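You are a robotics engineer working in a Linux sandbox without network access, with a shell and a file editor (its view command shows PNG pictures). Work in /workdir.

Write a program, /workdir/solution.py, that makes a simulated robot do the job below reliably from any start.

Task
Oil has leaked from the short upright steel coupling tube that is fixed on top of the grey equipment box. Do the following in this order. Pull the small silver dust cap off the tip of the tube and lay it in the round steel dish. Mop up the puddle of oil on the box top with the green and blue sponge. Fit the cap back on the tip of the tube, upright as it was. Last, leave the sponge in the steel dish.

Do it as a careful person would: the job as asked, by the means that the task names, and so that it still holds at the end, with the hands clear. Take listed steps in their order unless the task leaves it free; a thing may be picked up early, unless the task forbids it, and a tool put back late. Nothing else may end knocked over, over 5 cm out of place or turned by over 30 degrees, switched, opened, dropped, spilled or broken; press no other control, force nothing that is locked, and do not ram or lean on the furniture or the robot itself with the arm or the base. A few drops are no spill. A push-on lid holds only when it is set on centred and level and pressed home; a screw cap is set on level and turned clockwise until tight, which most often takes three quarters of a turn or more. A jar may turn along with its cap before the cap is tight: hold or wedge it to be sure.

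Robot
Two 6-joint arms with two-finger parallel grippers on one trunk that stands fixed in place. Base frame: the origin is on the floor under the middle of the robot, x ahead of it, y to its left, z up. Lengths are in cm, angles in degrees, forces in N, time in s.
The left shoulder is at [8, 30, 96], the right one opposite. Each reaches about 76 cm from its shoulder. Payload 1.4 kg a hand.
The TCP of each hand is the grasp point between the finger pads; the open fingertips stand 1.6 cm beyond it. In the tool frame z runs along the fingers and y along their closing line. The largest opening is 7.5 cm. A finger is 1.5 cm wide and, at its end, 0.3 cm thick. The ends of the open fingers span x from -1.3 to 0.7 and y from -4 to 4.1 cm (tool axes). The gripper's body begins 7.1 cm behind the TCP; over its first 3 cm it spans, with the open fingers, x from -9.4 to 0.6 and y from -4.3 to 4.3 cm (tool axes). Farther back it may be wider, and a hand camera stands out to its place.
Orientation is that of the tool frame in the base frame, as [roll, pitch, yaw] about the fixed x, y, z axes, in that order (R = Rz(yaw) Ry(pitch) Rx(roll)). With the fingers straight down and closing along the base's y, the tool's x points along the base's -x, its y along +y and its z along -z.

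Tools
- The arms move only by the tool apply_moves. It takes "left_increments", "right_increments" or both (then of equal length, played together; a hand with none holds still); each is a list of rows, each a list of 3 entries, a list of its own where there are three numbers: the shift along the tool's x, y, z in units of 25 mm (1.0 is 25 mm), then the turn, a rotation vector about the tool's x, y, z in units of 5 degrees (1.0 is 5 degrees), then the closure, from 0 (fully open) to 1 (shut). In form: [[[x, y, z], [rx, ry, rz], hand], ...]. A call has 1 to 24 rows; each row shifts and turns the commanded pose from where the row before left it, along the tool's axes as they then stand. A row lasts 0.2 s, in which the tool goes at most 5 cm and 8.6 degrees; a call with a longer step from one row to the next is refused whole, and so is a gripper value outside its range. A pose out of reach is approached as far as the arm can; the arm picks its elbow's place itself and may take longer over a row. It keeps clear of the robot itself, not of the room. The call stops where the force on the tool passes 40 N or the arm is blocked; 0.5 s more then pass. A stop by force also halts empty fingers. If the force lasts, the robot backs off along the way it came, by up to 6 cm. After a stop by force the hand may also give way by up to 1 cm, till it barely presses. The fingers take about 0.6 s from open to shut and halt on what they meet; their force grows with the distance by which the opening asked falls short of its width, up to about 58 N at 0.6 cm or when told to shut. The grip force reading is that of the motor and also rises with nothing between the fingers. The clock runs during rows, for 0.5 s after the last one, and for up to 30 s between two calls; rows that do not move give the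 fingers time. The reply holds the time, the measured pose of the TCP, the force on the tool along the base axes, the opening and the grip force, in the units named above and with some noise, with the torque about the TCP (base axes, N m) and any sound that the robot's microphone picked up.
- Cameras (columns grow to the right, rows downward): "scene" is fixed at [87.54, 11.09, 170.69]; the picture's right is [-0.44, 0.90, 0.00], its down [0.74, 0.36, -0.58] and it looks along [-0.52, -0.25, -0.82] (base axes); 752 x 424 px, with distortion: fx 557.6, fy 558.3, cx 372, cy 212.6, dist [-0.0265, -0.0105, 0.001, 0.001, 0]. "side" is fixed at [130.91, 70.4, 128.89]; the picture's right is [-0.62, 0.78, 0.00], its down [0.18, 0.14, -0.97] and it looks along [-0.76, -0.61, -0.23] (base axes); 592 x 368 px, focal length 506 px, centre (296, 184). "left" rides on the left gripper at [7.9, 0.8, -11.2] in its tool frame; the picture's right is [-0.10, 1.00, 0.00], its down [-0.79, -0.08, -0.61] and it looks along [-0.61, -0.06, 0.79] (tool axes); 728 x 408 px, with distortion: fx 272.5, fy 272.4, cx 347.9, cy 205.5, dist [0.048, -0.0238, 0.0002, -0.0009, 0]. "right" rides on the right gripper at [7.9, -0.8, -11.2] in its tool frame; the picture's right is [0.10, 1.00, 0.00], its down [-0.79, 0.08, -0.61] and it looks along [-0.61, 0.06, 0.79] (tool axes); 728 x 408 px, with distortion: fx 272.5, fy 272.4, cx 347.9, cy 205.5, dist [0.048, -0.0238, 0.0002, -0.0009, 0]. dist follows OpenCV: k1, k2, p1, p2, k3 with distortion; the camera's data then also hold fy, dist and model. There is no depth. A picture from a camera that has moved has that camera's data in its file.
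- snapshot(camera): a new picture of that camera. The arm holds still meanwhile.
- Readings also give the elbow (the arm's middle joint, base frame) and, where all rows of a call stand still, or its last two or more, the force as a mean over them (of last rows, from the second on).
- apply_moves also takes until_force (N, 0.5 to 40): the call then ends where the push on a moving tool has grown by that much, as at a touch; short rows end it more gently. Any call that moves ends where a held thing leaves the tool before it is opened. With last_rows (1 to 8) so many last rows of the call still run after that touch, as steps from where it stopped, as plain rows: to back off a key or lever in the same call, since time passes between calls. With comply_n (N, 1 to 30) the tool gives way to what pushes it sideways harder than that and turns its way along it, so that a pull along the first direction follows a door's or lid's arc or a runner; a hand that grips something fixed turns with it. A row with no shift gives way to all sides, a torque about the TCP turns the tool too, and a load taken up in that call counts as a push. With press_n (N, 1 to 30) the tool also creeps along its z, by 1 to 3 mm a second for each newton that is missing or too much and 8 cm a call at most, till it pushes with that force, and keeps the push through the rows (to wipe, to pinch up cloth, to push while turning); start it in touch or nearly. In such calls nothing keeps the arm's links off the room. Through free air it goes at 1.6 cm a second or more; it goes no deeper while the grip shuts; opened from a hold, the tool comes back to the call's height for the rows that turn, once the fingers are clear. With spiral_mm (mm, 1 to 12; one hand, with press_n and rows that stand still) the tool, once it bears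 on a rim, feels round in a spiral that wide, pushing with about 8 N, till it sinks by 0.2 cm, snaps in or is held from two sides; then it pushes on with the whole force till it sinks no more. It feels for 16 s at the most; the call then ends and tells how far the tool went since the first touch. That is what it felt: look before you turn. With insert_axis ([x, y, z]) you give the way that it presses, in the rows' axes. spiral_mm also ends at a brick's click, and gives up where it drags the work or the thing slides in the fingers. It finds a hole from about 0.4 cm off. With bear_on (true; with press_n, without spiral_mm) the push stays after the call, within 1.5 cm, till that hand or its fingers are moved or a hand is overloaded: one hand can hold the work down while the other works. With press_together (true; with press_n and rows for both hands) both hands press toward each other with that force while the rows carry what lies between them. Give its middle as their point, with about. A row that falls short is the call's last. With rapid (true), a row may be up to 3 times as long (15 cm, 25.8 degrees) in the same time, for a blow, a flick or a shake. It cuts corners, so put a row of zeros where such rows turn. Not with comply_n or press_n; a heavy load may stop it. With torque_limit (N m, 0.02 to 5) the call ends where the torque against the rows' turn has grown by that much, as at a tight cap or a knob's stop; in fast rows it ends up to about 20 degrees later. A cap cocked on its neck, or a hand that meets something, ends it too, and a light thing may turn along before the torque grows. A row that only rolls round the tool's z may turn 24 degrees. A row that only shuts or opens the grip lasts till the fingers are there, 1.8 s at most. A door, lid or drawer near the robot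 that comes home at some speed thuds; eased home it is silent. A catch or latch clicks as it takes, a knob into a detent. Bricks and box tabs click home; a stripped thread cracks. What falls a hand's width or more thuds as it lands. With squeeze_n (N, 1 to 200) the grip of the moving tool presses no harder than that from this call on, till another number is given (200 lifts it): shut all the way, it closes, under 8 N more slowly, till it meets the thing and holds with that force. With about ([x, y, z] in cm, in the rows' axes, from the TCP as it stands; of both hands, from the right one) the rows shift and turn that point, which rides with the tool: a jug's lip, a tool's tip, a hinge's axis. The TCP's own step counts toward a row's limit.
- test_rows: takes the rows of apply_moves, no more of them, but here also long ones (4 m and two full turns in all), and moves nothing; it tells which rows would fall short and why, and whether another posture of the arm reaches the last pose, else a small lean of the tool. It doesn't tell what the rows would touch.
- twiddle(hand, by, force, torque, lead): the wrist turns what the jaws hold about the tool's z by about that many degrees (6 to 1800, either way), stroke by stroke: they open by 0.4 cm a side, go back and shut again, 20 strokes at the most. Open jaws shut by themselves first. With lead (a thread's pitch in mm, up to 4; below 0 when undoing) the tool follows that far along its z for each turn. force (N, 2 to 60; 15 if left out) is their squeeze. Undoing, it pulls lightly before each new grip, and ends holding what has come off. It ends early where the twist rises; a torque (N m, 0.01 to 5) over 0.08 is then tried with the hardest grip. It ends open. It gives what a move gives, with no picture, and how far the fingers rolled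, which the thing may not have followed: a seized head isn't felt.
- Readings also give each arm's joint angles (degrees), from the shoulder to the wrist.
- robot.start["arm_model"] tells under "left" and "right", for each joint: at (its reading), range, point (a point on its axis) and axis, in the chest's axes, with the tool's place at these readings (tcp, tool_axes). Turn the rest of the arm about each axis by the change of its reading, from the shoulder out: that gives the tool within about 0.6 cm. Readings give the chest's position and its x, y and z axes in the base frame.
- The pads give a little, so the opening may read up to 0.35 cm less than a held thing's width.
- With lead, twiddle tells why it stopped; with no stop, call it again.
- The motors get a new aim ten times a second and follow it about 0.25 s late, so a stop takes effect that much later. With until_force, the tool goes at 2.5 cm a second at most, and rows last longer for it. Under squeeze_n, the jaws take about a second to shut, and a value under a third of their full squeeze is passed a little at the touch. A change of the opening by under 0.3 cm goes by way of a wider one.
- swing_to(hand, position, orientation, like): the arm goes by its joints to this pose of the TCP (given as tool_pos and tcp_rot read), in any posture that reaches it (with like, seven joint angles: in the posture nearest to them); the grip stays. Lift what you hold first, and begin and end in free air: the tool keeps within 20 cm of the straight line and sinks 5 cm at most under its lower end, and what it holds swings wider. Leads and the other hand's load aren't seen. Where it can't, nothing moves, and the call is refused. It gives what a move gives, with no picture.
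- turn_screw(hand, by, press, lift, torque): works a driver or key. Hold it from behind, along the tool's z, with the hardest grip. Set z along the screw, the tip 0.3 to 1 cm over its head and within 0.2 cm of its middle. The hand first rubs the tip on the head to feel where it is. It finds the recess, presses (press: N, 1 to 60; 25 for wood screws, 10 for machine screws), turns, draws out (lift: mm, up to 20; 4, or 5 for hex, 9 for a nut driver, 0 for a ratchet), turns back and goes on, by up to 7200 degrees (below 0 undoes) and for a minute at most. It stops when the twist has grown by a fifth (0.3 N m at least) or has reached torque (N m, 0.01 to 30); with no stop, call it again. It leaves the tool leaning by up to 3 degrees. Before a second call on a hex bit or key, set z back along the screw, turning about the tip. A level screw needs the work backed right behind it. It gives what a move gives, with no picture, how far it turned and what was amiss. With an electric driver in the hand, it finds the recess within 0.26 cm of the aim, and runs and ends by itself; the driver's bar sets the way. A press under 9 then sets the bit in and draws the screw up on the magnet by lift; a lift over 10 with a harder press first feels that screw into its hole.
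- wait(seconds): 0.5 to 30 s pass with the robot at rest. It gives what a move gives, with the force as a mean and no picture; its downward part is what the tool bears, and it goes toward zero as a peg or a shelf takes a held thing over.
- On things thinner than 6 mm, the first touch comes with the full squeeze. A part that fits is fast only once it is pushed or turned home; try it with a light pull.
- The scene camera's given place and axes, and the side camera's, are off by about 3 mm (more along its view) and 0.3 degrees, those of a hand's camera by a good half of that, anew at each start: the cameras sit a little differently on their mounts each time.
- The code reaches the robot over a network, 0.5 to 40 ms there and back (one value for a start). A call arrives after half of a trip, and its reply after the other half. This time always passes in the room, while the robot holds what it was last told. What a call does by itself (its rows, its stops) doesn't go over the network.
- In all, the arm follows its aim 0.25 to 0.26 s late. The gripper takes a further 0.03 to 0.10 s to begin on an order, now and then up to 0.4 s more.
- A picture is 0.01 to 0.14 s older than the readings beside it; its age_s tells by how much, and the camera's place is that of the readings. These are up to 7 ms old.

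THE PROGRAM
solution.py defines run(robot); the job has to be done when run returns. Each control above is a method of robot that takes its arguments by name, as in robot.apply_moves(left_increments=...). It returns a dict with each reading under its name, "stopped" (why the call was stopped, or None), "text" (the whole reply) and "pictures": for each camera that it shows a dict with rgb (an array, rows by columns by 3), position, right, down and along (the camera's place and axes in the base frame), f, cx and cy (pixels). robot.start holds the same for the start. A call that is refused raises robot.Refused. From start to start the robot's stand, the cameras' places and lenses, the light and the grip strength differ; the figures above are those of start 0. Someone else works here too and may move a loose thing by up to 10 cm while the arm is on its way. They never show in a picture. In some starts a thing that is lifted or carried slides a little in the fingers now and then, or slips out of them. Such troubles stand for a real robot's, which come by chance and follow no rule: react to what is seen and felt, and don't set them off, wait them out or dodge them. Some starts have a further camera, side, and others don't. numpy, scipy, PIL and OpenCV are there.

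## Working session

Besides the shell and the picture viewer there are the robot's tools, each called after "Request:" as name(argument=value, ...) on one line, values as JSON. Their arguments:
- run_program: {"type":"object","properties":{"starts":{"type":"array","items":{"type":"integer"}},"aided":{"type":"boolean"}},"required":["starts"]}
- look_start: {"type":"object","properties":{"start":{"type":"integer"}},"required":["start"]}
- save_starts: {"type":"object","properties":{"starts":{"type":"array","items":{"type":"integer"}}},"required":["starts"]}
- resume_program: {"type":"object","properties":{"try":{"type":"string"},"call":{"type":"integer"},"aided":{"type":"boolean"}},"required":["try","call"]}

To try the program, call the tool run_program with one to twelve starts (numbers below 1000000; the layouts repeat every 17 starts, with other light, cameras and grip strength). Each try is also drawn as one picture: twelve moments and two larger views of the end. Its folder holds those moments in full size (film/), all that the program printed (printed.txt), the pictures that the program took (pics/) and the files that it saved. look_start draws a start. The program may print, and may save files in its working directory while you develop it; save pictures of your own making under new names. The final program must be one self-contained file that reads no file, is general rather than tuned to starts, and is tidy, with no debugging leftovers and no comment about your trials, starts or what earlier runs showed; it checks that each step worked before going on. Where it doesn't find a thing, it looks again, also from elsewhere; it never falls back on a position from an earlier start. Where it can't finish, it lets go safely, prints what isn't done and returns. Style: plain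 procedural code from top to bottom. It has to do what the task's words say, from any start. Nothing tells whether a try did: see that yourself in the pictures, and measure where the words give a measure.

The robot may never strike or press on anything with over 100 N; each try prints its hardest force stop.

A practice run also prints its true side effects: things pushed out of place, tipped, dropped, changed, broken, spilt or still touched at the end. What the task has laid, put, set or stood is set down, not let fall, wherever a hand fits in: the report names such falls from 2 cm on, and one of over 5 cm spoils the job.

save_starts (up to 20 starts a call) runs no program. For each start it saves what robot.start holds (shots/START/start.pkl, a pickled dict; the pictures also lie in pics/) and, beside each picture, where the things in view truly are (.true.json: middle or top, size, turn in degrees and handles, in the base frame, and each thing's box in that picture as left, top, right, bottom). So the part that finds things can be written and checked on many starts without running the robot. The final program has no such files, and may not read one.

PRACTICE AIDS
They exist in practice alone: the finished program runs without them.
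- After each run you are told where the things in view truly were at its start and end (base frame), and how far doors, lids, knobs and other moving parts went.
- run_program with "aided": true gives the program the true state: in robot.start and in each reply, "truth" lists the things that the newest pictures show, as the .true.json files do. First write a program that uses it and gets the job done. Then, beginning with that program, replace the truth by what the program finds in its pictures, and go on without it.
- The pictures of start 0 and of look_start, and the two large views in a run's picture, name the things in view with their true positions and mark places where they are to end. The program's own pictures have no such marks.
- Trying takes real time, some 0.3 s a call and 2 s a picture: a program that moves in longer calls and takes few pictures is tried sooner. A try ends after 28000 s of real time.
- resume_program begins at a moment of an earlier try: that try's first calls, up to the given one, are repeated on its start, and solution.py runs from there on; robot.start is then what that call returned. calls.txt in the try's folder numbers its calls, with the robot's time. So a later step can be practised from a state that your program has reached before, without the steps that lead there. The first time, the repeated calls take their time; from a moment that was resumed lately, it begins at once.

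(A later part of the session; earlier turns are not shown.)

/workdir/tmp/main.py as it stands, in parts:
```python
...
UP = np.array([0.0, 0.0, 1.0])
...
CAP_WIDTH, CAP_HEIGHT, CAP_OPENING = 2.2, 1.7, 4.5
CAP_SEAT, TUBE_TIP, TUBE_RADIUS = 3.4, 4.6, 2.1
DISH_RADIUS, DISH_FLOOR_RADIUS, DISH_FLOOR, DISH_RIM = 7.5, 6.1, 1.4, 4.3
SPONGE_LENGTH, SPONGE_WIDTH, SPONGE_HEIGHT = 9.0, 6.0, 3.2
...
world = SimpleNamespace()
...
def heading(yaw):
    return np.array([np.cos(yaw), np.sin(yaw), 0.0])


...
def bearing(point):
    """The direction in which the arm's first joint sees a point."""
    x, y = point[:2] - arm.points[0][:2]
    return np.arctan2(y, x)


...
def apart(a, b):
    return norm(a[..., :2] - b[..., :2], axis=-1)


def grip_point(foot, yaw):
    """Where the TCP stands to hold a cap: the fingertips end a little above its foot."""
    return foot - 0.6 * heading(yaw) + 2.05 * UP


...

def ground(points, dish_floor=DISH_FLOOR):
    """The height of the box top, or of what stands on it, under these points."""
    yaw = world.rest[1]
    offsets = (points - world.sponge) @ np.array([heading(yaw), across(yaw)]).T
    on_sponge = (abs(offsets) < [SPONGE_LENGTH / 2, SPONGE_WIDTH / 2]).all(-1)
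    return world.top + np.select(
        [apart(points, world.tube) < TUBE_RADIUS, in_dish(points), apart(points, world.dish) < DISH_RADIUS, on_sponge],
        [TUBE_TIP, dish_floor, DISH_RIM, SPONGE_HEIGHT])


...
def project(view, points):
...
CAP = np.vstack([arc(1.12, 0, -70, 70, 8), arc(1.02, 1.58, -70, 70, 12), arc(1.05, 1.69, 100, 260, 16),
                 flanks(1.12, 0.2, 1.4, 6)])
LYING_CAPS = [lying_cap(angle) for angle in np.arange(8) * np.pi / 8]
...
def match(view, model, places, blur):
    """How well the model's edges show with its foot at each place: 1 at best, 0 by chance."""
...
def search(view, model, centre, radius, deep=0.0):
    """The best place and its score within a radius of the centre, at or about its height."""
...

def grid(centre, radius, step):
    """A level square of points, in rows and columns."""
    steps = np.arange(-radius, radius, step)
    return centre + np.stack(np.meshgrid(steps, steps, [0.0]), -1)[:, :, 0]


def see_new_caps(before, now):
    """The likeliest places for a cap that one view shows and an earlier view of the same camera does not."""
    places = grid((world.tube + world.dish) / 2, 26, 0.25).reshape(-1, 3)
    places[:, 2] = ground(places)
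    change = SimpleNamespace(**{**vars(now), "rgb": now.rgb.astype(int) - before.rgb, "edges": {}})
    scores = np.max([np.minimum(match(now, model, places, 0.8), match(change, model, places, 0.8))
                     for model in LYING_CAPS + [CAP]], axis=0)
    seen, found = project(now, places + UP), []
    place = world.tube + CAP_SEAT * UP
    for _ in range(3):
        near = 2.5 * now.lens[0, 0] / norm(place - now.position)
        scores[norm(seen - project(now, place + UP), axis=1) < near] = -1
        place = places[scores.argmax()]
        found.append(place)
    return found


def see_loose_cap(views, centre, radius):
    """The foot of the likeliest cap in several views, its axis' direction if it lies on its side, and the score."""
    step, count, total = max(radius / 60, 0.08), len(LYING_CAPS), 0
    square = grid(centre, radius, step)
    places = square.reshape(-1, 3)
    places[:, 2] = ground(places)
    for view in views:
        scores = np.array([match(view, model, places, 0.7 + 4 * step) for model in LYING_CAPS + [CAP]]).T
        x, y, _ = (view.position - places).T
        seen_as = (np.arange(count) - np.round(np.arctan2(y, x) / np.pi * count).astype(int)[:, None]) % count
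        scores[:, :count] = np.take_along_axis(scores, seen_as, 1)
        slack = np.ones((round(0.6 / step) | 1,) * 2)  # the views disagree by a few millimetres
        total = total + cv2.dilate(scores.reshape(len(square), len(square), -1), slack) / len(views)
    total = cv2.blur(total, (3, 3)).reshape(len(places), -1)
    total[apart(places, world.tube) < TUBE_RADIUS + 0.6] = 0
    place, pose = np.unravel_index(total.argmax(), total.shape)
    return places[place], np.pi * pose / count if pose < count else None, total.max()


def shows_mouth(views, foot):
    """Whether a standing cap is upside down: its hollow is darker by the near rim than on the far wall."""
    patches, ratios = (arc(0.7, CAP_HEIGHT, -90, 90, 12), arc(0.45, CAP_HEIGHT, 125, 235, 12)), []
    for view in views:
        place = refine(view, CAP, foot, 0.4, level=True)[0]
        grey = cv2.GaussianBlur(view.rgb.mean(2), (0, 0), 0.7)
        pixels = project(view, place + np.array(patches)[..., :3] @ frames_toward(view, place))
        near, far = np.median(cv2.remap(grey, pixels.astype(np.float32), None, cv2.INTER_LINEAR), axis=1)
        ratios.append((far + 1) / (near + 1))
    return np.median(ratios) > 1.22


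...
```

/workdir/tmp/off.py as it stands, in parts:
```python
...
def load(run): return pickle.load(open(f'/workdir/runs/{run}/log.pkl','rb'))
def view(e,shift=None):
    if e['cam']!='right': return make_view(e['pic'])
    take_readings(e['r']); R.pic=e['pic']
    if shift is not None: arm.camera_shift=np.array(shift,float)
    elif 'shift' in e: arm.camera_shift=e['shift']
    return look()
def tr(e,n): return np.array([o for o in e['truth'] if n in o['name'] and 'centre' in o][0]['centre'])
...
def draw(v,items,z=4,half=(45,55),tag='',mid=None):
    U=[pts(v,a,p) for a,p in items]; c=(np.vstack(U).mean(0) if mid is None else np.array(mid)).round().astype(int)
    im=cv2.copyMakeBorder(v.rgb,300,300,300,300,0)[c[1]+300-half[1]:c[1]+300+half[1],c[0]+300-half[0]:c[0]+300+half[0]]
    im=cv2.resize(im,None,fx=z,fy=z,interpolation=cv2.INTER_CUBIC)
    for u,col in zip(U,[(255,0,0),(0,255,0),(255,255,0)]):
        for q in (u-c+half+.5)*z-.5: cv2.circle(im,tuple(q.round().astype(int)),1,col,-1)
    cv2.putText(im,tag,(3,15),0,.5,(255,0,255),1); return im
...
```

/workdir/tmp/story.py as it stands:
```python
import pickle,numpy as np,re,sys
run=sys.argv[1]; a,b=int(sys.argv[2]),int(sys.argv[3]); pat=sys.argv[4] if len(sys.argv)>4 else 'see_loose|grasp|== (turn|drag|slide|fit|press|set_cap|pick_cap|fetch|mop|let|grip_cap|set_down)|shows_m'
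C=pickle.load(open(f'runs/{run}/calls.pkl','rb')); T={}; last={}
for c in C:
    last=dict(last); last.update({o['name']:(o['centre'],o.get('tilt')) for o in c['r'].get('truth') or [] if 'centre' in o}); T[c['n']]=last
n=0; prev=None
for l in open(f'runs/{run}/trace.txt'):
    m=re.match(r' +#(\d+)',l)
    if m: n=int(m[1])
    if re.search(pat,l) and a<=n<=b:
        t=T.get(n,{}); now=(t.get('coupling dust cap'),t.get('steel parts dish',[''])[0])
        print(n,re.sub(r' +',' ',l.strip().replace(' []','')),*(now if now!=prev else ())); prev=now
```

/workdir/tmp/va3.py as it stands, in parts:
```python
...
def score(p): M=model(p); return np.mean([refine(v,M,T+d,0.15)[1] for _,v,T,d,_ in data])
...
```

Request:
run_program(starts=[9,12,1,7], aided=true)

```text
start 9: the program ran to its end; ended at 607 s after 305 calls; force stops 0; side effects: parts dish was pushed out of place; picture: runs/022_start9/film.png
truly, at the start (base frame, cm): coupling dust cap middle [60.0, -26.5, 90.9], turned 0.0 degrees; parts dish top [48.4, 5.0, 88.0], turned 0.0 degrees; sponge middle [47.4, -10.0, 88.2]; round locating nest middle [43.0, 31.0, 90.7], turned 0.0 degrees; pendant power switch middle [36.1, 10.0, 79.5], turned to 90.0 degrees (shut 0.0, open 90.0); pendant stop button middle [36.1, -8.0, 80.3], slid to 0.0 (shut 0.0, open 0.5); antenna middle [60.3, -31.7, 70.0], turned to 0.0 degrees (shut 0.0, open 180.0); sealed kit pack middle [59.3, 30.5, 87.9], turned 0.0 degrees; sealed kit pack middle [59.5, 30.5, 90.6], turned 1.0 degrees; steel parts dish middle [48.4, 5.0, 88.7], turned 0.0 degrees; cordless control pendant middle [35.8, 1.0, 67.5], turned -90.0 degrees; emergency stop button middle [73.7, -32.7, 74.9], slid to 0.0 (shut 0.0, open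 0.6); blue reset button middle [73.8, -30.6, 68.7], slid to -0.0 (shut 0.0, open 0.3)
truly, at the end (base frame, cm): coupling dust cap middle [60.0, -26.5, 90.9], turned -137.0 degrees; parts dish top [43.9, 5.2, 88.0], turned 40.0 degrees; sponge middle [44.2, 5.9, 89.6]; steel parts dish middle [43.9, 5.2, 88.7], turned 40.0 degrees; pendant stop button middle [36.1, -8.0, 80.3], slid to 0.0 (shut 0.0, open 0.5); pendant power switch middle [36.1, 10.0, 79.5], turned to 90.0 degrees (shut 0.0, open 90.0); round locating nest middle [43.0, 31.0, 90.7], turned 0.0 degrees; cordless control pendant middle [35.8, 1.0, 67.5], turned -90.0 degrees; sealed kit pack middle [59.5, 30.5, 90.6], turned 1.0 degrees; sealed kit pack middle [59.3, 30.5, 87.9], turned 0.0 degrees
truly, parts that move: pendant power switch turns from 0 (shut) to 90 (open) degrees: 90 at the start, 90 to 90 on the way, 90 at the end; pendant stop button slides from 0 (shut) to 5 (open) mm: 0 at the start, 0 to 0 on the way, 0 at the end; antenna turns from 0 (shut) to 180 (open) degrees: 0 at the start, 0 to 0 on the way, 0 at the end; emergency stop button slides from 0 (shut) to 6 (open) mm: 0 at the start, 0 to 0 on the way, 0 at the end; blue reset button slides from 0 (shut) to 3 (open) mm: -0 at the start, -0 to -0 on the way, -0 at the end
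plan {'cap': ('set_down_in_dish', 0.77, 1), 'sponge': ('set_down_in_dish', 0.45, 0)}
dropped cap at [49.63, -3.45, 94.28] -> cap[51.7, -2.9, 87.4]/180 sponge[47.4, -9.9, 88.2]/None
Something slipped out of the fingers.
dropped sponge at [47.16, -10.59, 93.38] -> cap[60.0, -26.5, 90.9]/0 sponge[47.4, -10.0, 88.2]/None
Something slipped out of the fingers.
calls 305 t 606.9 cpu 29 sounds [(24, 'pop'), (257, 'snap')] stops []

start 12: the program ran to its end; ended at 378 s after 222 calls; force stops 0; side effects: none; picture: runs/022_start12/film.png
truly, at the start (base frame, cm): coupling dust cap middle [55.0, -21.5, 90.9], turned 0.0 degrees; parts dish top [43.4, 10.0, 88.0], turned 0.0 degrees; sponge middle [42.4, -5.0, 88.2]; pendant power switch middle [31.1, 15.0, 79.5], turned to 90.0 degrees (shut 0.0, open 90.0); round locating nest middle [38.0, 36.0, 90.7], turned 0.0 degrees; steel parts dish middle [43.4, 10.0, 88.7], turned 0.0 degrees; antenna middle [55.3, -26.7, 70.0], turned to 0.0 degrees (shut 0.0, open 180.0); sealed kit pack middle [54.3, 35.5, 87.9], turned 0.0 degrees; sealed kit pack middle [54.5, 35.5, 90.6], turned 1.0 degrees; cordless control pendant middle [30.8, 6.0, 67.5], turned -90.0 degrees; pendant stop button middle [31.1, -3.0, 80.3], slid to 0.0 (shut 0.0, open 0.5); emergency stop button middle [68.7, -27.7, 74.9], slid to 0.0 (shut 0.0, open 0.6); blue reset button middle [68.8, -25.6, 68.7], slid to -0.0 (shut 0.0, open 0.3); oblong locating nest middle [71.9, 36.5, 90.7], turned 1.0 degrees
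truly, at the end (base frame, cm): coupling dust cap middle [55.0, -21.5, 90.9], turned 0.0 degrees; parts dish top [43.4, 10.0, 88.0], turned 0.0 degrees; sponge middle [44.1, 10.3, 89.6]; steel parts dish middle [43.4, 10.0, 88.7], turned 0.0 degrees; round locating nest middle [38.0, 36.0, 90.7], turned 0.0 degrees; pendant stop button middle [31.1, -3.0, 80.3], slid to 0.0 (shut 0.0, open 0.5); pendant power switch middle [31.1, 15.0, 79.5], turned to 90.0 degrees (shut 0.0, open 90.0); sealed kit pack middle [54.5, 35.5, 90.6], turned 1.0 degrees; sealed kit pack middle [54.3, 35.5, 87.9], turned 0.0 degrees; cordless control pendant middle [30.8, 6.0, 67.5], turned -90.0 degrees; oblong locating nest middle [71.9, 36.5, 90.7], turned 1.0 degrees
truly, parts that move: pendant power switch turns from 0 (shut) to 90 (open) degrees: 90 at the start, 90 to 90 on the way, 90 at the end; antenna turns from 0 (shut) to 180 (open) degrees: 0 at the start, 0 to 0 on the way, 0 at the end; pendant stop button slides from 0 (shut) to 5 (open) mm: 0 at the start, 0 to 0 on the way, 0 at the end; emergency stop button slides from 0 (shut) to 6 (open) mm: 0 at the start, 0 to 0 on the way, 0 at the end; blue reset button slides from 0 (shut) to 3 (open) mm: -0 at the start, -0 to -0 on the way, -0 at the end
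plan {'cap': ('set_down_in_dish', 0.34, -1), 'sponge': ('set_down_in_dish', 0.65, 0)}
dropped cap at [51.38, -13.26, 96.08] -> cap[52.9, -16.4, 87.4]/0 sponge[42.4, -5.0, 88.2]/None
Something slipped out of the fingers.
dropped sponge at [41.96, -5.25, 96.06] -> cap[55.0, -21.5, 90.9]/0 sponge[42.8, -5.7, 88.2]/None
Something slipped out of the fingers.
calls 222 t 378.4 cpu 13 sounds [(23, 'pop'), (171, 'snap')] stops []

start 1: the program ran to its end; ended at 1447 s after 612 calls; force stops 0; side effects: coupling cap tipped; coupling cap was dropped, not set down; picture: runs/022_start1/film.png
truly, at the start (base frame, cm): coupling dust cap middle [55.0, -26.5, 90.9], turned 0.0 degrees; parts dish top [43.4, 5.0, 88.0], turned 0.0 degrees; sponge middle [42.4, -10.0, 88.2]; antenna middle [55.3, -31.7, 70.0], turned to 0.0 degrees (shut 0.0, open 180.0); round locating nest middle [38.0, 31.0, 90.7], turned 0.0 degrees; pendant stop button middle [31.1, -8.0, 80.3], slid to 0.0 (shut 0.0, open 0.5); emergency stop button middle [68.7, -32.7, 74.9], slid to 0.0 (shut 0.0, open 0.6); steel parts dish middle [43.4, 5.0, 88.7], turned 0.0 degrees; blue reset button middle [68.8, -30.6, 68.7], slid to -0.0 (shut 0.0, open 0.3); sealed kit pack middle [54.5, 30.5, 90.6], turned 1.0 degrees; sealed kit pack middle [54.3, 30.5, 87.9], turned 0.0 degrees; cordless control pendant middle [30.8, 1.0, 67.5], turned -90.0 degrees; pendant power switch middle [31.1, 10.0, 79.5], turned to 90.0 degrees (shut 0.0, open 90.0)
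truly, at the end (base frame, cm): coupling dust cap middle [47.3, -1.4, 87.8], turned -22.0 degrees; parts dish top [43.4, 5.0, 88.0], turned 0.0 degrees; sponge middle [42.4, -10.0, 88.2]; round locating nest middle [38.0, 31.0, 90.7], turned 0.0 degrees; emergency stop button middle [68.7, -32.7, 74.9], slid to 0.0 (shut 0.0, open 0.6); sealed kit pack middle [54.5, 30.5, 90.6], turned 1.0 degrees; pendant stop button middle [31.1, -8.0, 80.3], slid to 0.0 (shut 0.0, open 0.5); sealed kit pack middle [54.3, 30.5, 87.9], turned 0.0 degrees; steel parts dish middle [43.4, 5.0, 88.7], turned 0.0 degrees; pendant power switch middle [31.1, 10.0, 79.5], turned to 90.0 degrees (shut 0.0, open 90.0)
truly, parts that move: antenna turns from 0 (shut) to 180 (open) degrees: 0 at the start, 0 to 0 on the way, 0 at the end; pendant stop button slides from 0 (shut) to 5 (open) mm: 0 at the start, 0 to 0 on the way, 0 at the end; emergency stop button slides from 0 (shut) to 6 (open) mm: 0 at the start, 0 to 0 on the way, 0 at the end; blue reset button slides from 0 (shut) to 3 (open) mm: -0 at the start, -0 to -0 on the way, -0 at the end; pendant power switch turns from 0 (shut) to 90 (open) degrees: 90 at the start, 90 to 90 on the way, 90 at the end
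plan {'cap': ('set_down_in_dish', 0.73, 0), 'sponge': ('wipe', 0.75, 0)}
dropped cap at [45.01, -2.39, 95.14] -> cap[47.3, -1.4, 87.8]/94 sponge[42.4, -10.0, 88.2]/None
Something slipped out of the fingers.
Stopped, as the cap was not stood up. Not done: lay the cap in the dish, mop up the oil, fit the cap back on, leave the sponge in the dish.
calls 612 t 1447.4 cpu 109 sounds [(21, 'pop')] stops [(401, 'stopped in row 2 (right hand): the held thing left'), (556, 'stopped in row 1 (right hand): the held thing left')]

start 7: the program ran to its end; ended at 586 s after 299 calls; force stops 0; side effects: none; picture: runs/022_start7/film.png
truly, at the start (base frame, cm): coupling dust cap middle [55.0, -26.5, 90.9], turned 0.0 degrees; parts dish top [43.4, 5.0, 88.0], turned 0.0 degrees; sponge middle [42.4, -10.0, 88.2]; round locating nest middle [38.0, 31.0, 90.7], turned 0.0 degrees; sealed kit pack middle [54.3, 30.5, 87.9], turned 0.0 degrees; sealed kit pack middle [54.5, 30.5, 90.6], turned 1.0 degrees; antenna middle [55.3, -31.7, 70.0], turned to 0.0 degrees (shut 0.0, open 180.0); pendant stop button middle [31.1, -8.0, 80.3], slid to 0.0 (shut 0.0, open 0.5); emergency stop button middle [68.7, -32.7, 74.9], slid to 0.0 (shut 0.0, open 0.6); steel parts dish middle [43.4, 5.0, 88.7], turned 0.0 degrees; blue reset button middle [68.8, -30.6, 68.7], slid to -0.0 (shut 0.0, open 0.3); oblong locating nest middle [71.9, 31.5, 90.7], turned 1.0 degrees; cordless control pendant middle [30.8, 1.0, 67.5], turned -90.0 degrees
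truly, at the end (base frame, cm): coupling dust cap middle [55.0, -26.5, 90.9], turned 157.0 degrees; parts dish top [43.4, 5.0, 88.0], turned 0.0 degrees; sponge middle [43.9, 5.4, 89.6]; steel parts dish middle [43.4, 5.0, 88.7], turned 0.0 degrees; round locating nest middle [38.0, 31.0, 90.7], turned 0.0 degrees; pendant stop button middle [31.1, -8.0, 80.3], slid to 0.0 (shut 0.0, open 0.5); pendant power switch middle [31.1, 10.0, 79.5], turned to 90.0 degrees (shut 0.0, open 90.0); sealed kit pack middle [54.5, 30.5, 90.6], turned 1.0 degrees; sealed kit pack middle [54.3, 30.5, 87.9], turned 0.0 degrees; cordless control pendant middle [30.8, 1.0, 67.5], turned -90.0 degrees; oblong locating nest middle [71.9, 31.5, 90.7], turned 1.0 degrees
truly, parts that move: antenna turns from 0 (shut) to 180 (open) degrees: 0 at the start, 0 to 0 on the way, 0 at the end; pendant stop button slides from 0 (shut) to 5 (open) mm: 0 at the start, 0 to 0 on the way, 0 at the end; emergency stop button slides from 0 (shut) to 6 (open) mm: 0 at the start, 0 to 0 on the way, 0 at the end; blue reset button slides from 0 (shut) to 3 (open) mm: -0 at the start, -0 to -0 on the way, -0 at the end; pendant power switch turns from 0 (shut) to 90 (open) degrees: 90 at the start, 90 to 90 on the way, 90 at the end
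plan {'cap': ('set_cap_on_tube', 0.45, 0), 'sponge': ('leave_sponge_in_dish', 0.81, 0)}
dropped cap at [47.45, -7.31, 95.11] -> cap[47.7, -5.7, 87.4]/180 sponge[42.6, -10.1, 88.2]/None
Something slipped out of the fingers.
dropped sponge at [42.04, -10.18, 97.14] -> cap[55.0, -26.5, 90.9]/0 sponge[42.3, -10.2, 88.2]/None
Something slipped out of the fingers.
calls 299 t 585.7 cpu 26 sounds [(23, 'pop'), (244, 'snap')] stops []
```

```bash
cd /workdir; for r in 022_start9 022_start12 022_start7; do echo "--- $r"; python tmp/story.py $r 0 400 'see_new|see_loose|== (fetch|let|slide|drag|turn)|grasp' | cut -c1-220 | head -32; done
```

```text
--- 022_start9
20 grasp -> True ([60.0, -26.5, 90.9], 0) [48.4, 5.0, 88.7]
39 == fetch_cap ([51.7, -2.9, 87.4], 180) [48.4, 5.0, 88.7]
42 see_new_caps -> ([51.34 -2.1 85.9 ], [ 34.59 -20.6 85.9 ], [34.59 -8.6 85.9 ])
50 see_loose_cap -> ([52.52 -3.16 85.9 ], None, 0.37)
50 == slide_dish_from
55 == drag ([51.7, -2.9, 87.4], 180) [48.5, 5.0, 88.7]
68 see_new_caps -> ([51.78 -2.87 85.9 ], [43.78 13.38 85.9 ], [50.53 -0.12 87.3 ])
78 see_loose_cap -> ([52.72 -2.65 85.9 ], None, 0.33)
99 grasp -> True ([51.5, -2.0, 87.5], 180) [43.9, 5.2, 88.7]
100 == turn_cap_over ([51.6, -1.9, 94.0], 174) [43.9, 5.2, 88.7]
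115 see_new_caps -> ([ 46.28 -23.62 85.9 ], [38.78 13.63 85.9 ], [37.78 6.38 85.9 ]) ([46.1, -23.9, 87.7], 90) [43.9, 5.2, 88.7]
122 see_loose_cap -> ([ 46.66 -24.04 85.9 ], 1.96, 0.36)
138 grasp -> True ([46.5, -23.4, 87.8], 91) [43.9, 5.2, 88.7]
139 == turn_cap_over ([46.3, -23.3, 93.3], 90) [43.9, 5.2, 88.7]
154 see_new_caps -> ([ 44.78 -23.87 85.9 ], [38.78 13.63 85.9 ], [37.78 6.13 85.9 ]) ([45.2, -24.7, 87.4], 0) [43.9, 5.2, 88.7]
161 see_loose_cap -> ([ 45.48 -24.93 85.9 ], None, 0.39)
168 grasp -> True ([45.2, -24.8, 87.5], 1) [43.9, 5.2, 88.7]
201 grasp -> True ([44.1, 5.2, 88.8], 0) [43.9, 5.2, 88.7]
241 grasp -> True ([44.2, 5.1, 88.9], 0) [43.9, 5.2, 88.7]
274 grasp -> True ([60.0, -26.5, 90.9], 0) [43.9, 5.2, 88.7]
294 grasp -> True
--- 022_start12
19 grasp -> True ([55.0, -21.5, 90.9], 0) [43.4, 10.0, 88.7]
37 == fetch_cap ([52.9, -16.4, 87.4], 0) [43.4, 10.0, 88.7]
41 see_new_caps -> ([ 54.33 -17.17 87.39], [ 34.08 -24.42 87.39], [ 38.08 -26.42 87.39])
49 see_loose_cap -> ([ 52.87 -15.91 87.39], None, 0.39)
60 grasp -> True ([53.0, -16.6, 87.5], 0) [43.4, 10.0, 88.7]
93 grasp -> True ([43.7, 9.9, 88.8], 0) [43.4, 10.0, 88.7]
138 grasp -> True ([43.8, 9.9, 88.9], 0) [43.4, 10.0, 88.7]
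191 grasp -> True ([55.0, -21.5, 90.9], 0) [43.4, 10.0, 88.7]
211 grasp -> True
--- 022_start7
19 grasp -> True ([55.0, -26.5, 90.9], 0) [43.4, 5.0, 88.7]
53 grasp -> True ([43.6, 5.1, 88.8], 0) [43.4, 5.0, 88.7]
93 grasp -> True ([43.6, 5.1, 88.9], 0) [43.4, 5.0, 88.7]
104 == fetch_cap ([47.7, -5.7, 87.4], 180) [43.4, 5.0, 88.7]
106 see_new_caps -> ([48.41 -5.07 86.77], [ 44.16 -33.07 86.77], [ 34.41 -35.32 86.77])
113 see_loose_cap -> ([47.67 -5.25 86.77], None, 0.34)
124 grasp -> True ([47.6, -5.5, 87.5], 180) [43.4, 5.0, 88.7]
125 == turn_cap_over ([47.4, -5.6, 93.6], 180) [43.4, 5.0, 88.7]
140 see_new_caps -> ([ 44.16 -33.07 86.77], [ 42.66 -21.57 86.77], [ 35.41 -21.32 86.77]) ([41.3, -22.7, 87.7], 90) [43.4, 5.0, 88.7]
147 see_loose_cap -> ([ 41.9 -31.89 86.77], 0.00, 0.18)
154 see_loose_cap -> ([ 41.36 -22.87 86.77], 1.96, 0.42)
162 grasp -> True ([41.4, -22.7, 87.7], 90) [43.4, 5.0, 88.7]
163 == turn_cap_over ([41.2, -22.8, 93.7], 90) [43.4, 5.0, 88.7]
180 see_new_caps -> ([ 40.41 -21.57 86.77], [ 44.16 -33.07 86.77], [ 43.41 -35.57 86.77]) ([40.0, -22.5, 87.4], 0) [43.4, 5.0, 88.7]
187 see_loose_cap -> ([ 40.23 -22.55 86.77], None, 0.44)
196 grasp -> True ([40.0, -22.6, 87.5], 0) [43.4, 5.0, 88.7]
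221 grasp -> True ([43.6, 5.2, 88.9], 0) [43.4, 5.0, 88.7]
261 grasp -> True ([55.0, -26.5, 90.9], 0) [43.4, 5.0, 88.7]
279 grasp -> True
```

```bash
cd /workdir; python tmp/story.py 022_start1 0 330 'see_new|see_loose|== (fetch|let|slide|drag|turn)|grasp|best_app' | cut -c1-220 | head -70
```

```text
17 grasp -> True ([55.0, -26.5, 90.9], 0) [43.4, 5.0, 88.7]
35 == fetch_cap ([47.3, -1.4, 87.8], 94) [43.4, 5.0, 88.7]
38 see_new_caps -> ([ 47.16 -14.52 86.54], [ 48.41 -20.02 86.54], [ 56.41 -17.52 86.54])
38 best_approach -> 1.76
45 see_loose_cap -> ([ 49.06 -12.62 86.54], 1.96, 0.15)
45 best_approach -> 0.23
53 see_loose_cap -> ([ 46.63 -17.88 86.54], 1.18, 0.12)
53 best_approach -> 0.24
61 see_loose_cap -> ([ 54.23 -15.54 86.54], 1.18, 0.09)
67 see_loose_cap -> ([45.81 0.81 87.94], 0.79, 0.21)
67 best_approach -> 0.66
74 see_loose_cap -> ([47.95 -1.37 86.54], 0.39, 0.19)
80 see_loose_cap -> ([45.97 3.94 87.94], 1.96, 0.19)
80 best_approach -> 0.01
88 see_loose_cap -> ([43.71 6.08 87.94], None, 0.10)
94 see_loose_cap -> ([41.78 11.89 90.84], 0.39, 0.20)
94 best_approach -> 0.86
102 see_loose_cap -> ([41.68 12.51 86.54], 0.39, 0.16)
109 see_loose_cap -> ([ 59.44 -27.74 86.54], None, 0.20)
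109 best_approach -> -0.66
117 see_loose_cap -> ([ 57.66 -25.6 86.54], None, 0.28)
117 best_approach -> 0.08
124 grasp -> False
127 see_new_caps -> ([ 48.41 -16.52 86.54], [ 48.41 -20.27 86.54], [ 55.91 -18.02 86.54])
127 best_approach -> 0.31
134 see_loose_cap -> ([ 45.91 -14.54 86.54], 2.36, 0.12)
134 best_approach -> 0.23
141 see_loose_cap -> ([ 46.55 -18.05 86.54], 1.18, 0.11)
141 best_approach -> 0.24
148 see_loose_cap -> ([ 53.81 -15.96 86.54], 1.18, 0.08)
154 see_loose_cap -> ([ 58.86 -28. 86.54], None, 0.19)
154 best_approach -> 0.04
161 see_loose_cap -> ([ 57.08 -28.82 86.54], None, 0.30)
161 best_approach -> -0.33
184 grasp -> False
187 see_new_caps -> ([ 48.41 -17.02 86.54], [ 47.16 -14.52 86.54], [ 48.16 -20.52 86.54])
187 best_approach -> 0.30
194 see_loose_cap -> ([ 46.15 -14.96 86.54], 2.36, 0.11)
194 best_approach -> 1.76
201 see_loose_cap -> ([ 48.82 -13.18 86.54], 1.96, 0.14)
201 best_approach -> 0.22
209 see_loose_cap -> ([ 49.9 -18.3 86.54], 2.75, 0.10)
215 see_loose_cap -> ([ 58.68 -27.42 86.54], None, 0.19)
215 best_approach -> -0.65
223 see_loose_cap -> ([ 57.46 -28.56 86.54], None, 0.27)
223 best_approach -> -0.32
230 grasp -> False
233 see_new_caps -> ([ 48.41 -17.02 86.54], [ 56.66 -17.77 86.54], [ 48.16 -20.52 86.54])
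233 best_approach -> 0.30
240 see_loose_cap -> ([ 46.31 -15.12 86.54], 0.79, 0.10)
240 best_approach -> 0.24
248 see_loose_cap -> ([ 54.64 -15.71 86.54], 1.18, 0.09)
248 best_approach -> 0.22
255 see_loose_cap -> ([ 47.42 -18.62 86.54], 1.96, 0.11)
261 see_loose_cap -> ([ 58.86 -27.56 86.54], None, 0.20)
261 best_approach -> 0.40
268 see_loose_cap -> ([ 57.8 -27.5 86.54], None, 0.26)
268 best_approach -> -0.65
279 grasp -> False
284 see_new_caps -> ([ 56.41 -17.77 86.54], [ 47.41 -17.77 86.54], [ 48.16 -20.52 86.54])
284 best_approach -> 0.24
291 see_loose_cap -> ([ 54.55 -15.55 86.54], 1.18, 0.10)
291 best_approach -> 0.29
298 see_loose_cap -> ([ 45.07 -15.55 86.54], 0.79, 0.13)
298 best_approach -> 0.22
305 see_loose_cap -> ([ 49.9 -18.3 86.54], 2.75, 0.10)
311 see_loose_cap -> ([ 58.8 -27.7 86.54], None, 0.24)
311 best_approach -> 0.04
318 see_loose_cap -> ([ 57.34 -28.6 86.54], None, 0.28)
318 best_approach -> -0.32
```

```bash
cd /workdir/tmp; cat > d5.py <<'E'
from off import *
L=load('022_start1')
S=[(i,e) for i,e in enumerate(L) if e['cam']=='scene']
print([(i,e['n']) for i,e in S])
e=S[2][1]; c=tr(e,'dust cap') if any('dust cap' in o['name'] for o in e['truth']) else np.array([47.3,-1.4,87.8])
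v0,v=view(S[0][1]),view(e)
mid=project(v,np.array([50,-8,87.])).astype(int)
a,b=[x.rgb[max(mid[1]-75,0):mid[1]+75,mid[0]-130:mid[0]+130] for x in (v0,v)]
d=np.clip(128+2*(b.astype(int)-a),0,255).astype(np.uint8)
top=cv2.resize(np.hstack([a,b,d]),(1560,300),interpolation=cv2.INTER_CUBIC)
ims=[]
for i,e in enumerate(L):
    if 61<e['n']<=75 and e['cam']=='right':
        v=view(e); ims.append(draw(v,[(CAP[:1],c-UP)],z=4,half=(65,50),tag=str(i),mid=project(v,c)))
ims=ims[:6]
while len(ims)<6: ims.append(ims[0]*0)
cv2.imwrite('m.png',np.vstack([top,np.hstack(ims[:3]),np.hstack(ims[3:])])[:,:,::-1])
E
python d5.py
```

```text
[(0, 5), (8, 29), (11, 39), (47, 128), (65, 188), (83, 234), (101, 285), (119, 341), (137, 406), (155, 460), (173, 511), (191, 562)]
```

View /workdir/tmp/m.png

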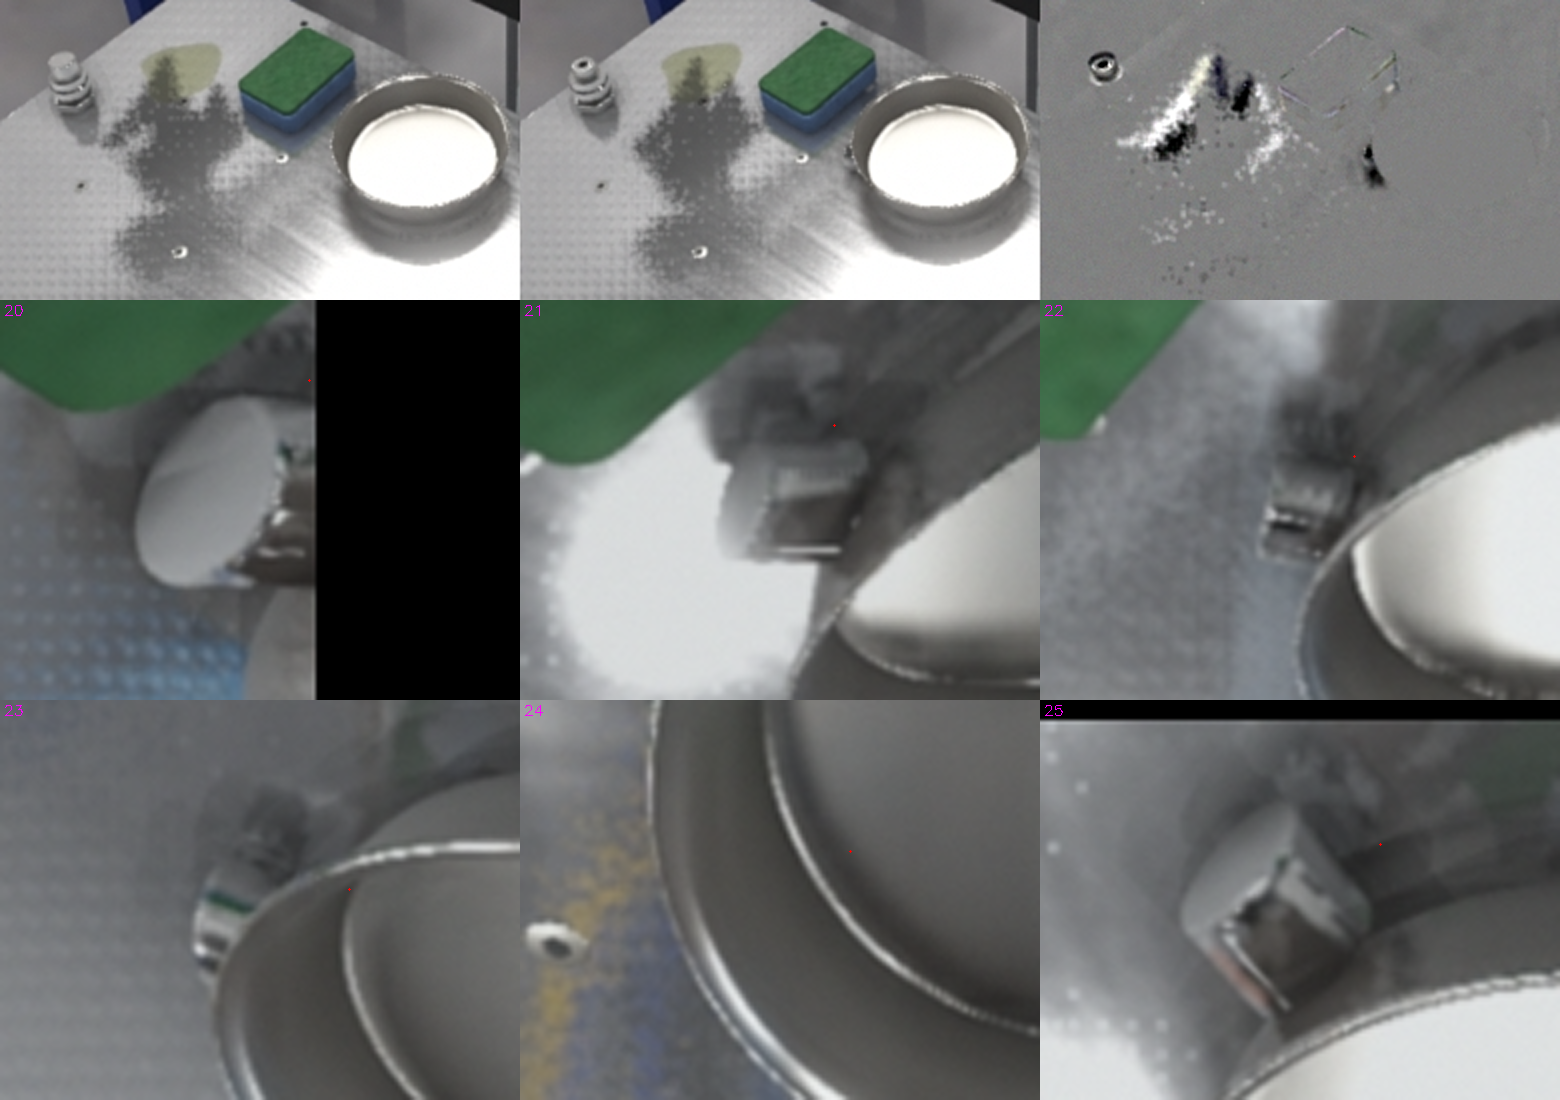

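```bash
cd /workdir/tmp; python - <<'E'
s=open('main.py').read()
def rep(a,b):
    global s
    assert s.count(a)==1,(s.count(a),a)
    s=s.replace(a,b)
rep('''def ground(points, dish_floor=DISH_FLOOR):''','''def ground(points, dish_floor=DISH_FLOOR, dish_rim=DISH_RIM):''')
rep('''        [TUBE_TIP, dish_floor, DISH_RIM, SPONGE_HEIGHT])
''','''        [TUBE_TIP, dish_floor, dish_rim, SPONGE_HEIGHT])


def in_sight(feet, eye):
    """Whether a cap at each of these places would show from there, past the other things."""
    sight = (eye - feet) / norm(eye - feet, axis=-1, keepdims=True)
    way = np.array([feet + UP + step * sight for step in np.arange(1.5, 7, 0.5)])
    return (way[..., 2] > ground(way)).all(0)


def cap_places(centre, radius, step):
    """Where the foot of a loose cap may be, in rows and columns."""
    places = grid(centre, radius, step)
    places[..., 2] = ground(places, dish_rim=0)
    return places
''')
g='''def grid(centre, radius, step):
    """A level square of points, in rows and columns."""
    steps = np.arange(-radius, radius, step)
    return centre + np.stack(np.meshgrid(steps, steps, [0.0]), -1)[:, :, 0]


'''
rep(g,'')
rep('def grip_point(foot, yaw):',g+'def grip_point(foot, yaw):')
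rep('''    places = grid((world.tube + world.dish) / 2, 26, 0.25).reshape(-1, 3)
    places[:, 2] = ground(places)
''','''    places = cap_places((world.tube + world.dish) / 2, 26, 0.25).reshape(-1, 3)
''')
a=s.index('def see_loose_cap'); b=s.index('def shows_mouth')
s=s[:a]+'''def see_loose_cap(views, centre, radius):
    """The foot of the likeliest cap in several views, its axis' direction if it lies on its side, and the score."""
    step, count, total, witnesses = max(radius / 60, 0.08), len(LYING_CAPS), 0, 0
    square = cap_places(centre, radius, step)
    places, shape = square.reshape(-1, 3), square.shape[:2] + (-1,)
    for view in views:
        scores = np.array([match(view, model, places, 0.7 + 4 * step) for model in LYING_CAPS + [CAP]]).T
        x, y, _ = (view.position - places).T
        seen_as = (np.arange(count) - np.round(np.arctan2(y, x) / np.pi * count).astype(int)[:, None]) % count
        scores[:, :count] = np.take_along_axis(scores, seen_as, 1)
        slack = np.ones((round(0.6 / step) | 1,) * 2)  # the views disagree by a few millimetres
        pixels = project(view, square + UP)
        shown = in_sight(square, view.position) & ((pixels > 0) & (pixels < view.rgb.shape[1::-1])).all(-1)
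        total, witnesses = total + cv2.dilate(scores.reshape(shape), slack) * shown[..., None], witnesses + shown
    total = cv2.blur(total / np.sqrt(len(views) * np.maximum(witnesses, 1))[..., None], (3, 3)).reshape(len(places), -1)
    total[apart(places, world.tube) < TUBE_RADIUS + CAP_WIDTH / 2] = 0
    place, pose = np.unravel_index(total.argmax(), total.shape)
    return places[place], np.pi * pose / count if pose < count else None, total.max()


'''+s[b:]
open('main.py','w').write(s)
E
cat > d6.py <<'E'
from off import *
import glob,re
import importlib.util
T_,F_,C_=[],[],[]
for run in sorted(glob.glob('/workdir/runs/0[12][0-9]_*')):
    name=run.split('/')[-1]
    if name<'019': continue
    try: C=pickle.load(open(run+'/calls.pkl','rb')); L=load(name)
    except: continue
    T={}; last={}
    for c in C:
        last=dict(last); last.update({o['name']:(o['centre'],o.get('tilt')) for o in c['r'].get('truth') or [] if 'centre' in o}); T[c['n']]=last
    n=0; app=False; shots=[]; seen=set()
    for l in open(run+'/trace.txt'):
        m_=re.match(r' +#(\d+)',l)
        if m_: n=int(m_[1])
        m_=re.match(r' +shot (\d+) right',l)
        if m_: shots.append(int(m_[1]))
        if 'best_approach' in l: app=True
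        if '== grip_loose' in l: app=False
        m_=re.search(r'see_loose_cap.*\(\[(.*)\], (\S+), (\S+)\)',l)
        if m_:
            p=np.array(m_[1].split(),float); t=T[n].get('coupling dust cap')
            key=(app,tuple((p/1.5).round()),tuple(t[0]))
            if t and t[0][2]<90.5 and key not in seen:
                seen.add(key)
                t3=np.array(t[0]); vs=[view(L[i]) for i in shots[-3:]]; vars(world).update(L[shots[-1]]['world'])
                if app:
                    q,ax,sc=see_loose_cap(vs,p,2.5); d=apart(q,t3)
                    (T_ if d<2 else F_).append((round(sc,2),float(m_[3]),name,shots[-1],round(d,1),round(apart(p,t3),1),t[1],ax,tuple(q.round(1))))
                else:
                    mid=vs[1].position+18*heading(bearing(vs[1].position))
                    if apart(mid,t3)<10:
                        q,ax,sc=see_loose_cap(vs,mid,12); C_.append((name,shots[-1],round(apart(p,t3),1),float(m_[3]),round(apart(q,t3),1),round(sc,2)))
            app=False
print('true'); [print(x) for x in sorted(T_,key=lambda x:x[0])[:10]]; print(len(T_))
print('false'); [print(x) for x in sorted(F_,key=lambda x:-x[0])[:12]]; print(len(F_))
print('coarse',len(C_),'old hits',sum(c[2]<2.5 for c in C_),'new hits',sum(c[4]<2.5 for c in C_)); [print(c) for c in C_ if c[2]>2.5 or c[4]>2.5]
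E
time python d6.py | sed 's/np.float[0-9]*//g'
```

```text
true
((0.21), 0.19, '022_start1', 26, (0.8), (0.7), 94, (1.9634954084936207), ((48.1), (-1.4), (86.5)))
((0.28), 0.28, '021_start1', 22, (0.6), (0.6), 90, (1.1780972450961724), ((49.4), (-0.3), (86.6)))
((0.29), 0.29, '019_start1', 16, (0.2), (0.1), 90, (1.1780972450961724), ((49.5), (-1.0), (86.5)))
((0.29), 0.3, '021_start9', 16, (0.9), (0.9), 180, None, ((56.1), (-3.7), (86.0)))
((0.31), 0.28, '020_start9', 36, (2.0), (1.0), 180, None, ((54.0), (-0.4), (85.9)))
((0.31), 0.31, '020_start9', 96, (0.9), (1.0), 180, None, ((54.3), (-0.9), (85.9)))
((0.32), 0.31, '021_start6', 24, (0.3), (0.2), 90, (1.5707963267948966), ((45.5), (-22.9), (86.5)))
((0.33), 0.33, '020_start1', 48, (0.3), (0.2), 90, (1.9634954084936207), ((40.9), (-22.6), (86.5)))
((0.34), 0.35, '019_start6', 24, (0.2), (0.2), 90, (1.9634954084936207), ((45.0), (-23.0), (86.4)))
((0.34), 0.34, '019_start6', 32, (0.2), (0.4), 0, None, ((45.9), (-22.9), (86.4)))
55
false
((0.26), 0.25, '020_start9', 128, (3.0), (1.2), 180, None, ((57.2), (3.1), (85.9)))
((0.21), 0.12, '021_start12', 26, (11.0), (13.2), 0, (0.39269908169872414), ((46.8), (4.8), (88.8)))
((0.21), 0.12, '021_start12', 56, (10.8), (12.7), 0, (0.39269908169872414), ((46.1), (4.4), (88.8)))
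((0.19), 0.12, '021_start12', 62, (10.7), (12.9), 0, None, ((47.4), (4.7), (88.8)))
((0.19), 0.18, '022_start7', 34, (8.3), (9.2), 90, (0.0), ((41.7), (-31.0), (86.8)))
((0.17), 0.3, '022_start1', 62, (30.4), (29.1), 94, (0.0), ((57.6), (-30.0), (86.5)))
((0.16), 0.18, '020_start10', 57, (27.9), (27.2), 0, (1.5707963267948966), ((50.6), (3.6), (87.2)))
((0.16), 0.14, '021_start1', 16, (3.4), (3.2), 90, (1.1780972450961724), ((47.8), (2.6), (88.0)))
((0.16), 0.15, '021_start1', 52, (3.7), (3.8), 90, None, ((46.0), (-2.9), (86.6)))
((0.16), 0.12, '022_start1', 50, (13.6), (13.2), 94, None, ((45.5), (-14.9), (86.5)))
((0.15), 0.14, '020_start9', 48, (31.1), (30.6), 180, (0.0), ((67.7), (-29.0), (85.9)))
((0.15), 0.12, '020_start9', 54, (14.2), (14.3), 180, (1.9634954084936207), ((44.0), (-13.1), (89.1)))
51
coarse 67 old hits 52 new hits 58
('020_start10', 48, (14.0), 0.26, (0.2), (0.26))
('020_start9', 13, (10.1), 0.22, (0.4), (0.23))
('020_start9', 27, (12.3), 0.21, (0.5), (0.22))
('020_start9', 39, (16.7), 0.26, (16.9), (0.25))
('020_start9', 71, (11.7), 0.21, (0.4), (0.24))
('021_start1', 13, (3.4), 0.2, (3.5), (0.19))
('021_start1', 25, (12.0), 0.21, (14.7), (0.2))
('021_start1', 49, (4.4), 0.2, (5.6), (0.19))
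('021_start1', 55, (15.1), 0.23, (15.1), (0.23))
('021_start12', 23, (14.2), 0.22, (14.4), (0.22))
('021_start12', 59, (14.2), 0.21, (0.3), (0.22))
('021_start9', 47, (12.1), 0.22, (21.4), (0.2))
('022_start1', 23, (2.7), 0.21, (11.8), (0.19))
('022_start1', 29, (5.5), 0.19, (0.1), (0.22))
('022_start1', 35, (14.4), 0.2, (16.2), (0.2))
real	3m14.451s
user	3m41.591s
sys	0m7.546s
```

```bash
cd /workdir; python tmp/story.py 022_start9 50 68 '.' | cut -c1-230 | grep -v "^[0-9]* refine" | head -50
```

```text
50 #50 t93.1 [50.92, -2.62, 94.7] [174.6, 27.8, -110.3] gap 4.43/0.0 cap[51.7, -2.9, 87.4]/180 sponge[47.4, -9.9, 88.2]/None ([51.7, -2.9, 87.4], 180) [48.4, 5.0, 88.7]
50 move [51.16 -2.67 94.9 ] err [-0.24 0.05 -0.2 ]
50 shot 14 right find_loose_cap<fetch_cap<lay_cap_in_dish
50 see_loose_cap -> ([52.52 -3.16 85.9 ], None, 0.37)
50 shows_mouth -> True
50 == slide_dish_from
50 == find_dish
52 #52 t99.2 [43.83, 1.79, 96.59] [179.8, 28.0, -140.0] gap 4.43/0.0 cap[51.7, -2.9, 87.4]/180 sponge[47.4, -9.9, 88.2]/None ([51.7, -2.9, 87.4], 180) [48.5, 5.0, 88.7]
53 #53 t100.0 [43.83, 1.8, 96.59] [179.8, 28.0, -140.0] gap 4.43/0.0 cap[51.7, -2.9, 87.4]/180 sponge[47.4, -9.9, 88.2]/None
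53 move [43.6 1.7 96.9] err [ 0.23 0.1 -0.31]
53 shot 15 right find_dish<slide_dish_from<fetch_cap<lay_cap_in_dish
53 search ['DISH'] -> ([48.79 4.48 86.48], 0.50)
55 #55 t101.8 [45.72, 2.13, 96.75] [-177.6, 26.8, -139.8] gap 4.43/0.1 cap[51.7, -2.9, 87.4]/180 sponge[47.4, -9.9, 88.2]/None
55 move [45.67 1.97 96.9 ] err [ 0.05 0.16 -0.15]
55 shot 16 right find_dish<slide_dish_from<fetch_cap<lay_cap_in_dish
55 search ['DISH'] -> ([49.1 4.25 86.48], 0.57)
55 == drag
57 #57 t104.5 [45.75, 2.05, 96.78] [-177.4, 26.7, -139.8] gap 0.04/27.3 cap[51.7, -2.9, 87.4]/180 sponge[47.4, -9.9, 88.2]/None
58 #58 t106.6 [48.76, 4.11, 93.44] [-177.8, 26.1, -140.3] gap 0.04/26.9 cap[51.7, -2.9, 87.4]/180 sponge[47.4, -9.9, 88.2]/None
58 move [48.77 4. 93.49] err [-0.01 0.11 -0.05]
59 #59 t110.5 [48.15, 3.69, 89.43] [-177.7, 24.7, -140.3] gap 0.04/27.5 cap[51.7, -2.9, 87.4]/180 sponge[47.4, -9.9, 88.2]/None
59 move [48.77 4. 89.49] {'push': 4} err [-0.62 -0.31 -0.06]
60 #60 t114.1 [47.78, 5.23, 89.52] [-174.9, 24.3, -140.2] gap 0.04/27.1 cap[51.7, -2.9, 87.4]/180 sponge[47.4, -9.9, 88.2]/None
60 move [47.38 7.02 89.49] {'push': 4} err [ 0.4 -1.79 0.03]
61 #61 t115.2 [47.99, 5.13, 89.63] [-174.5, 24.3, -140.1] gap 0.04/27.4 cap[51.7, -2.9, 87.4]/180 sponge[47.4, -9.9, 88.2]/None
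62 #62 t116.9 [48.05, 5.1, 92.84] [-174.5, 24.8, -140.0] gap 0.04/26.8 cap[51.7, -2.9, 87.4]/180 sponge[47.4, -9.9, 88.2]/None
62 move [47.99 5.13 94.27] err [ 0.06 -0.03 -1.43]
63 #63 t118.5 [48.08, 5.1, 92.83] [-174.5, 24.8, -140.1] gap 4.5/0.1 cap[51.7, -2.9, 87.4]/180 sponge[47.4, -9.9, 88.2]/None
63 == find_dish
64 #64 t119.8 [48.15, 5.14, 93.94] [-174.6, 26.1, -140.1] gap 4.5/0.1 cap[51.7, -2.9, 87.4]/180 sponge[47.4, -9.9, 88.2]/None
64 move [48.08 5.1 94.27] err [ 0.07 0.04 -0.33]
65 #65 t121.9 [46.2, 1.97, 96.78] [-177.2, 26.6, -140.0] gap 4.5/0.0 cap[51.7, -2.9, 87.4]/180 sponge[47.4, -9.9, 88.2]/None
65 move [45.96 1.77 96.9 ] err [ 0.24 0.2 -0.12]
65 shot 17 right find_dish<slide_dish_from<fetch_cap<lay_cap_in_dish
65 search ['DISH'] -> ([49.02 4.23 86.53], 0.56)
65 == find_loose_cap
67 #67 t127.7 [39.77, -29.36, 98.51] [-179.6, 0.0, -178.8] gap 4.5/0.0 cap[51.7, -2.9, 87.4]/180 sponge[47.4, -9.9, 88.2]/None
68 #68 t128.8 [39.58, -29.92, 98.56] [-179.4, -0.6, -179.2] gap 4.5/0.1 cap[51.7, -2.9, 87.4]/180 sponge[47.4, -9.9, 88.2]/None
68 move [ 39.47 -29.96 98.6 ] err [ 0.11 0.04 -0.04]
68 shot 18 scene look_from_outside<likely_cap_places<find_loose_cap<fetch_cap<lay_cap_in_dish
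68 see_new_caps -> ([51.78 -2.87 85.9 ], [43.78 13.38 85.9 ], [50.53 -0.12 87.3 ])
68 best_approach -> 1.58
```

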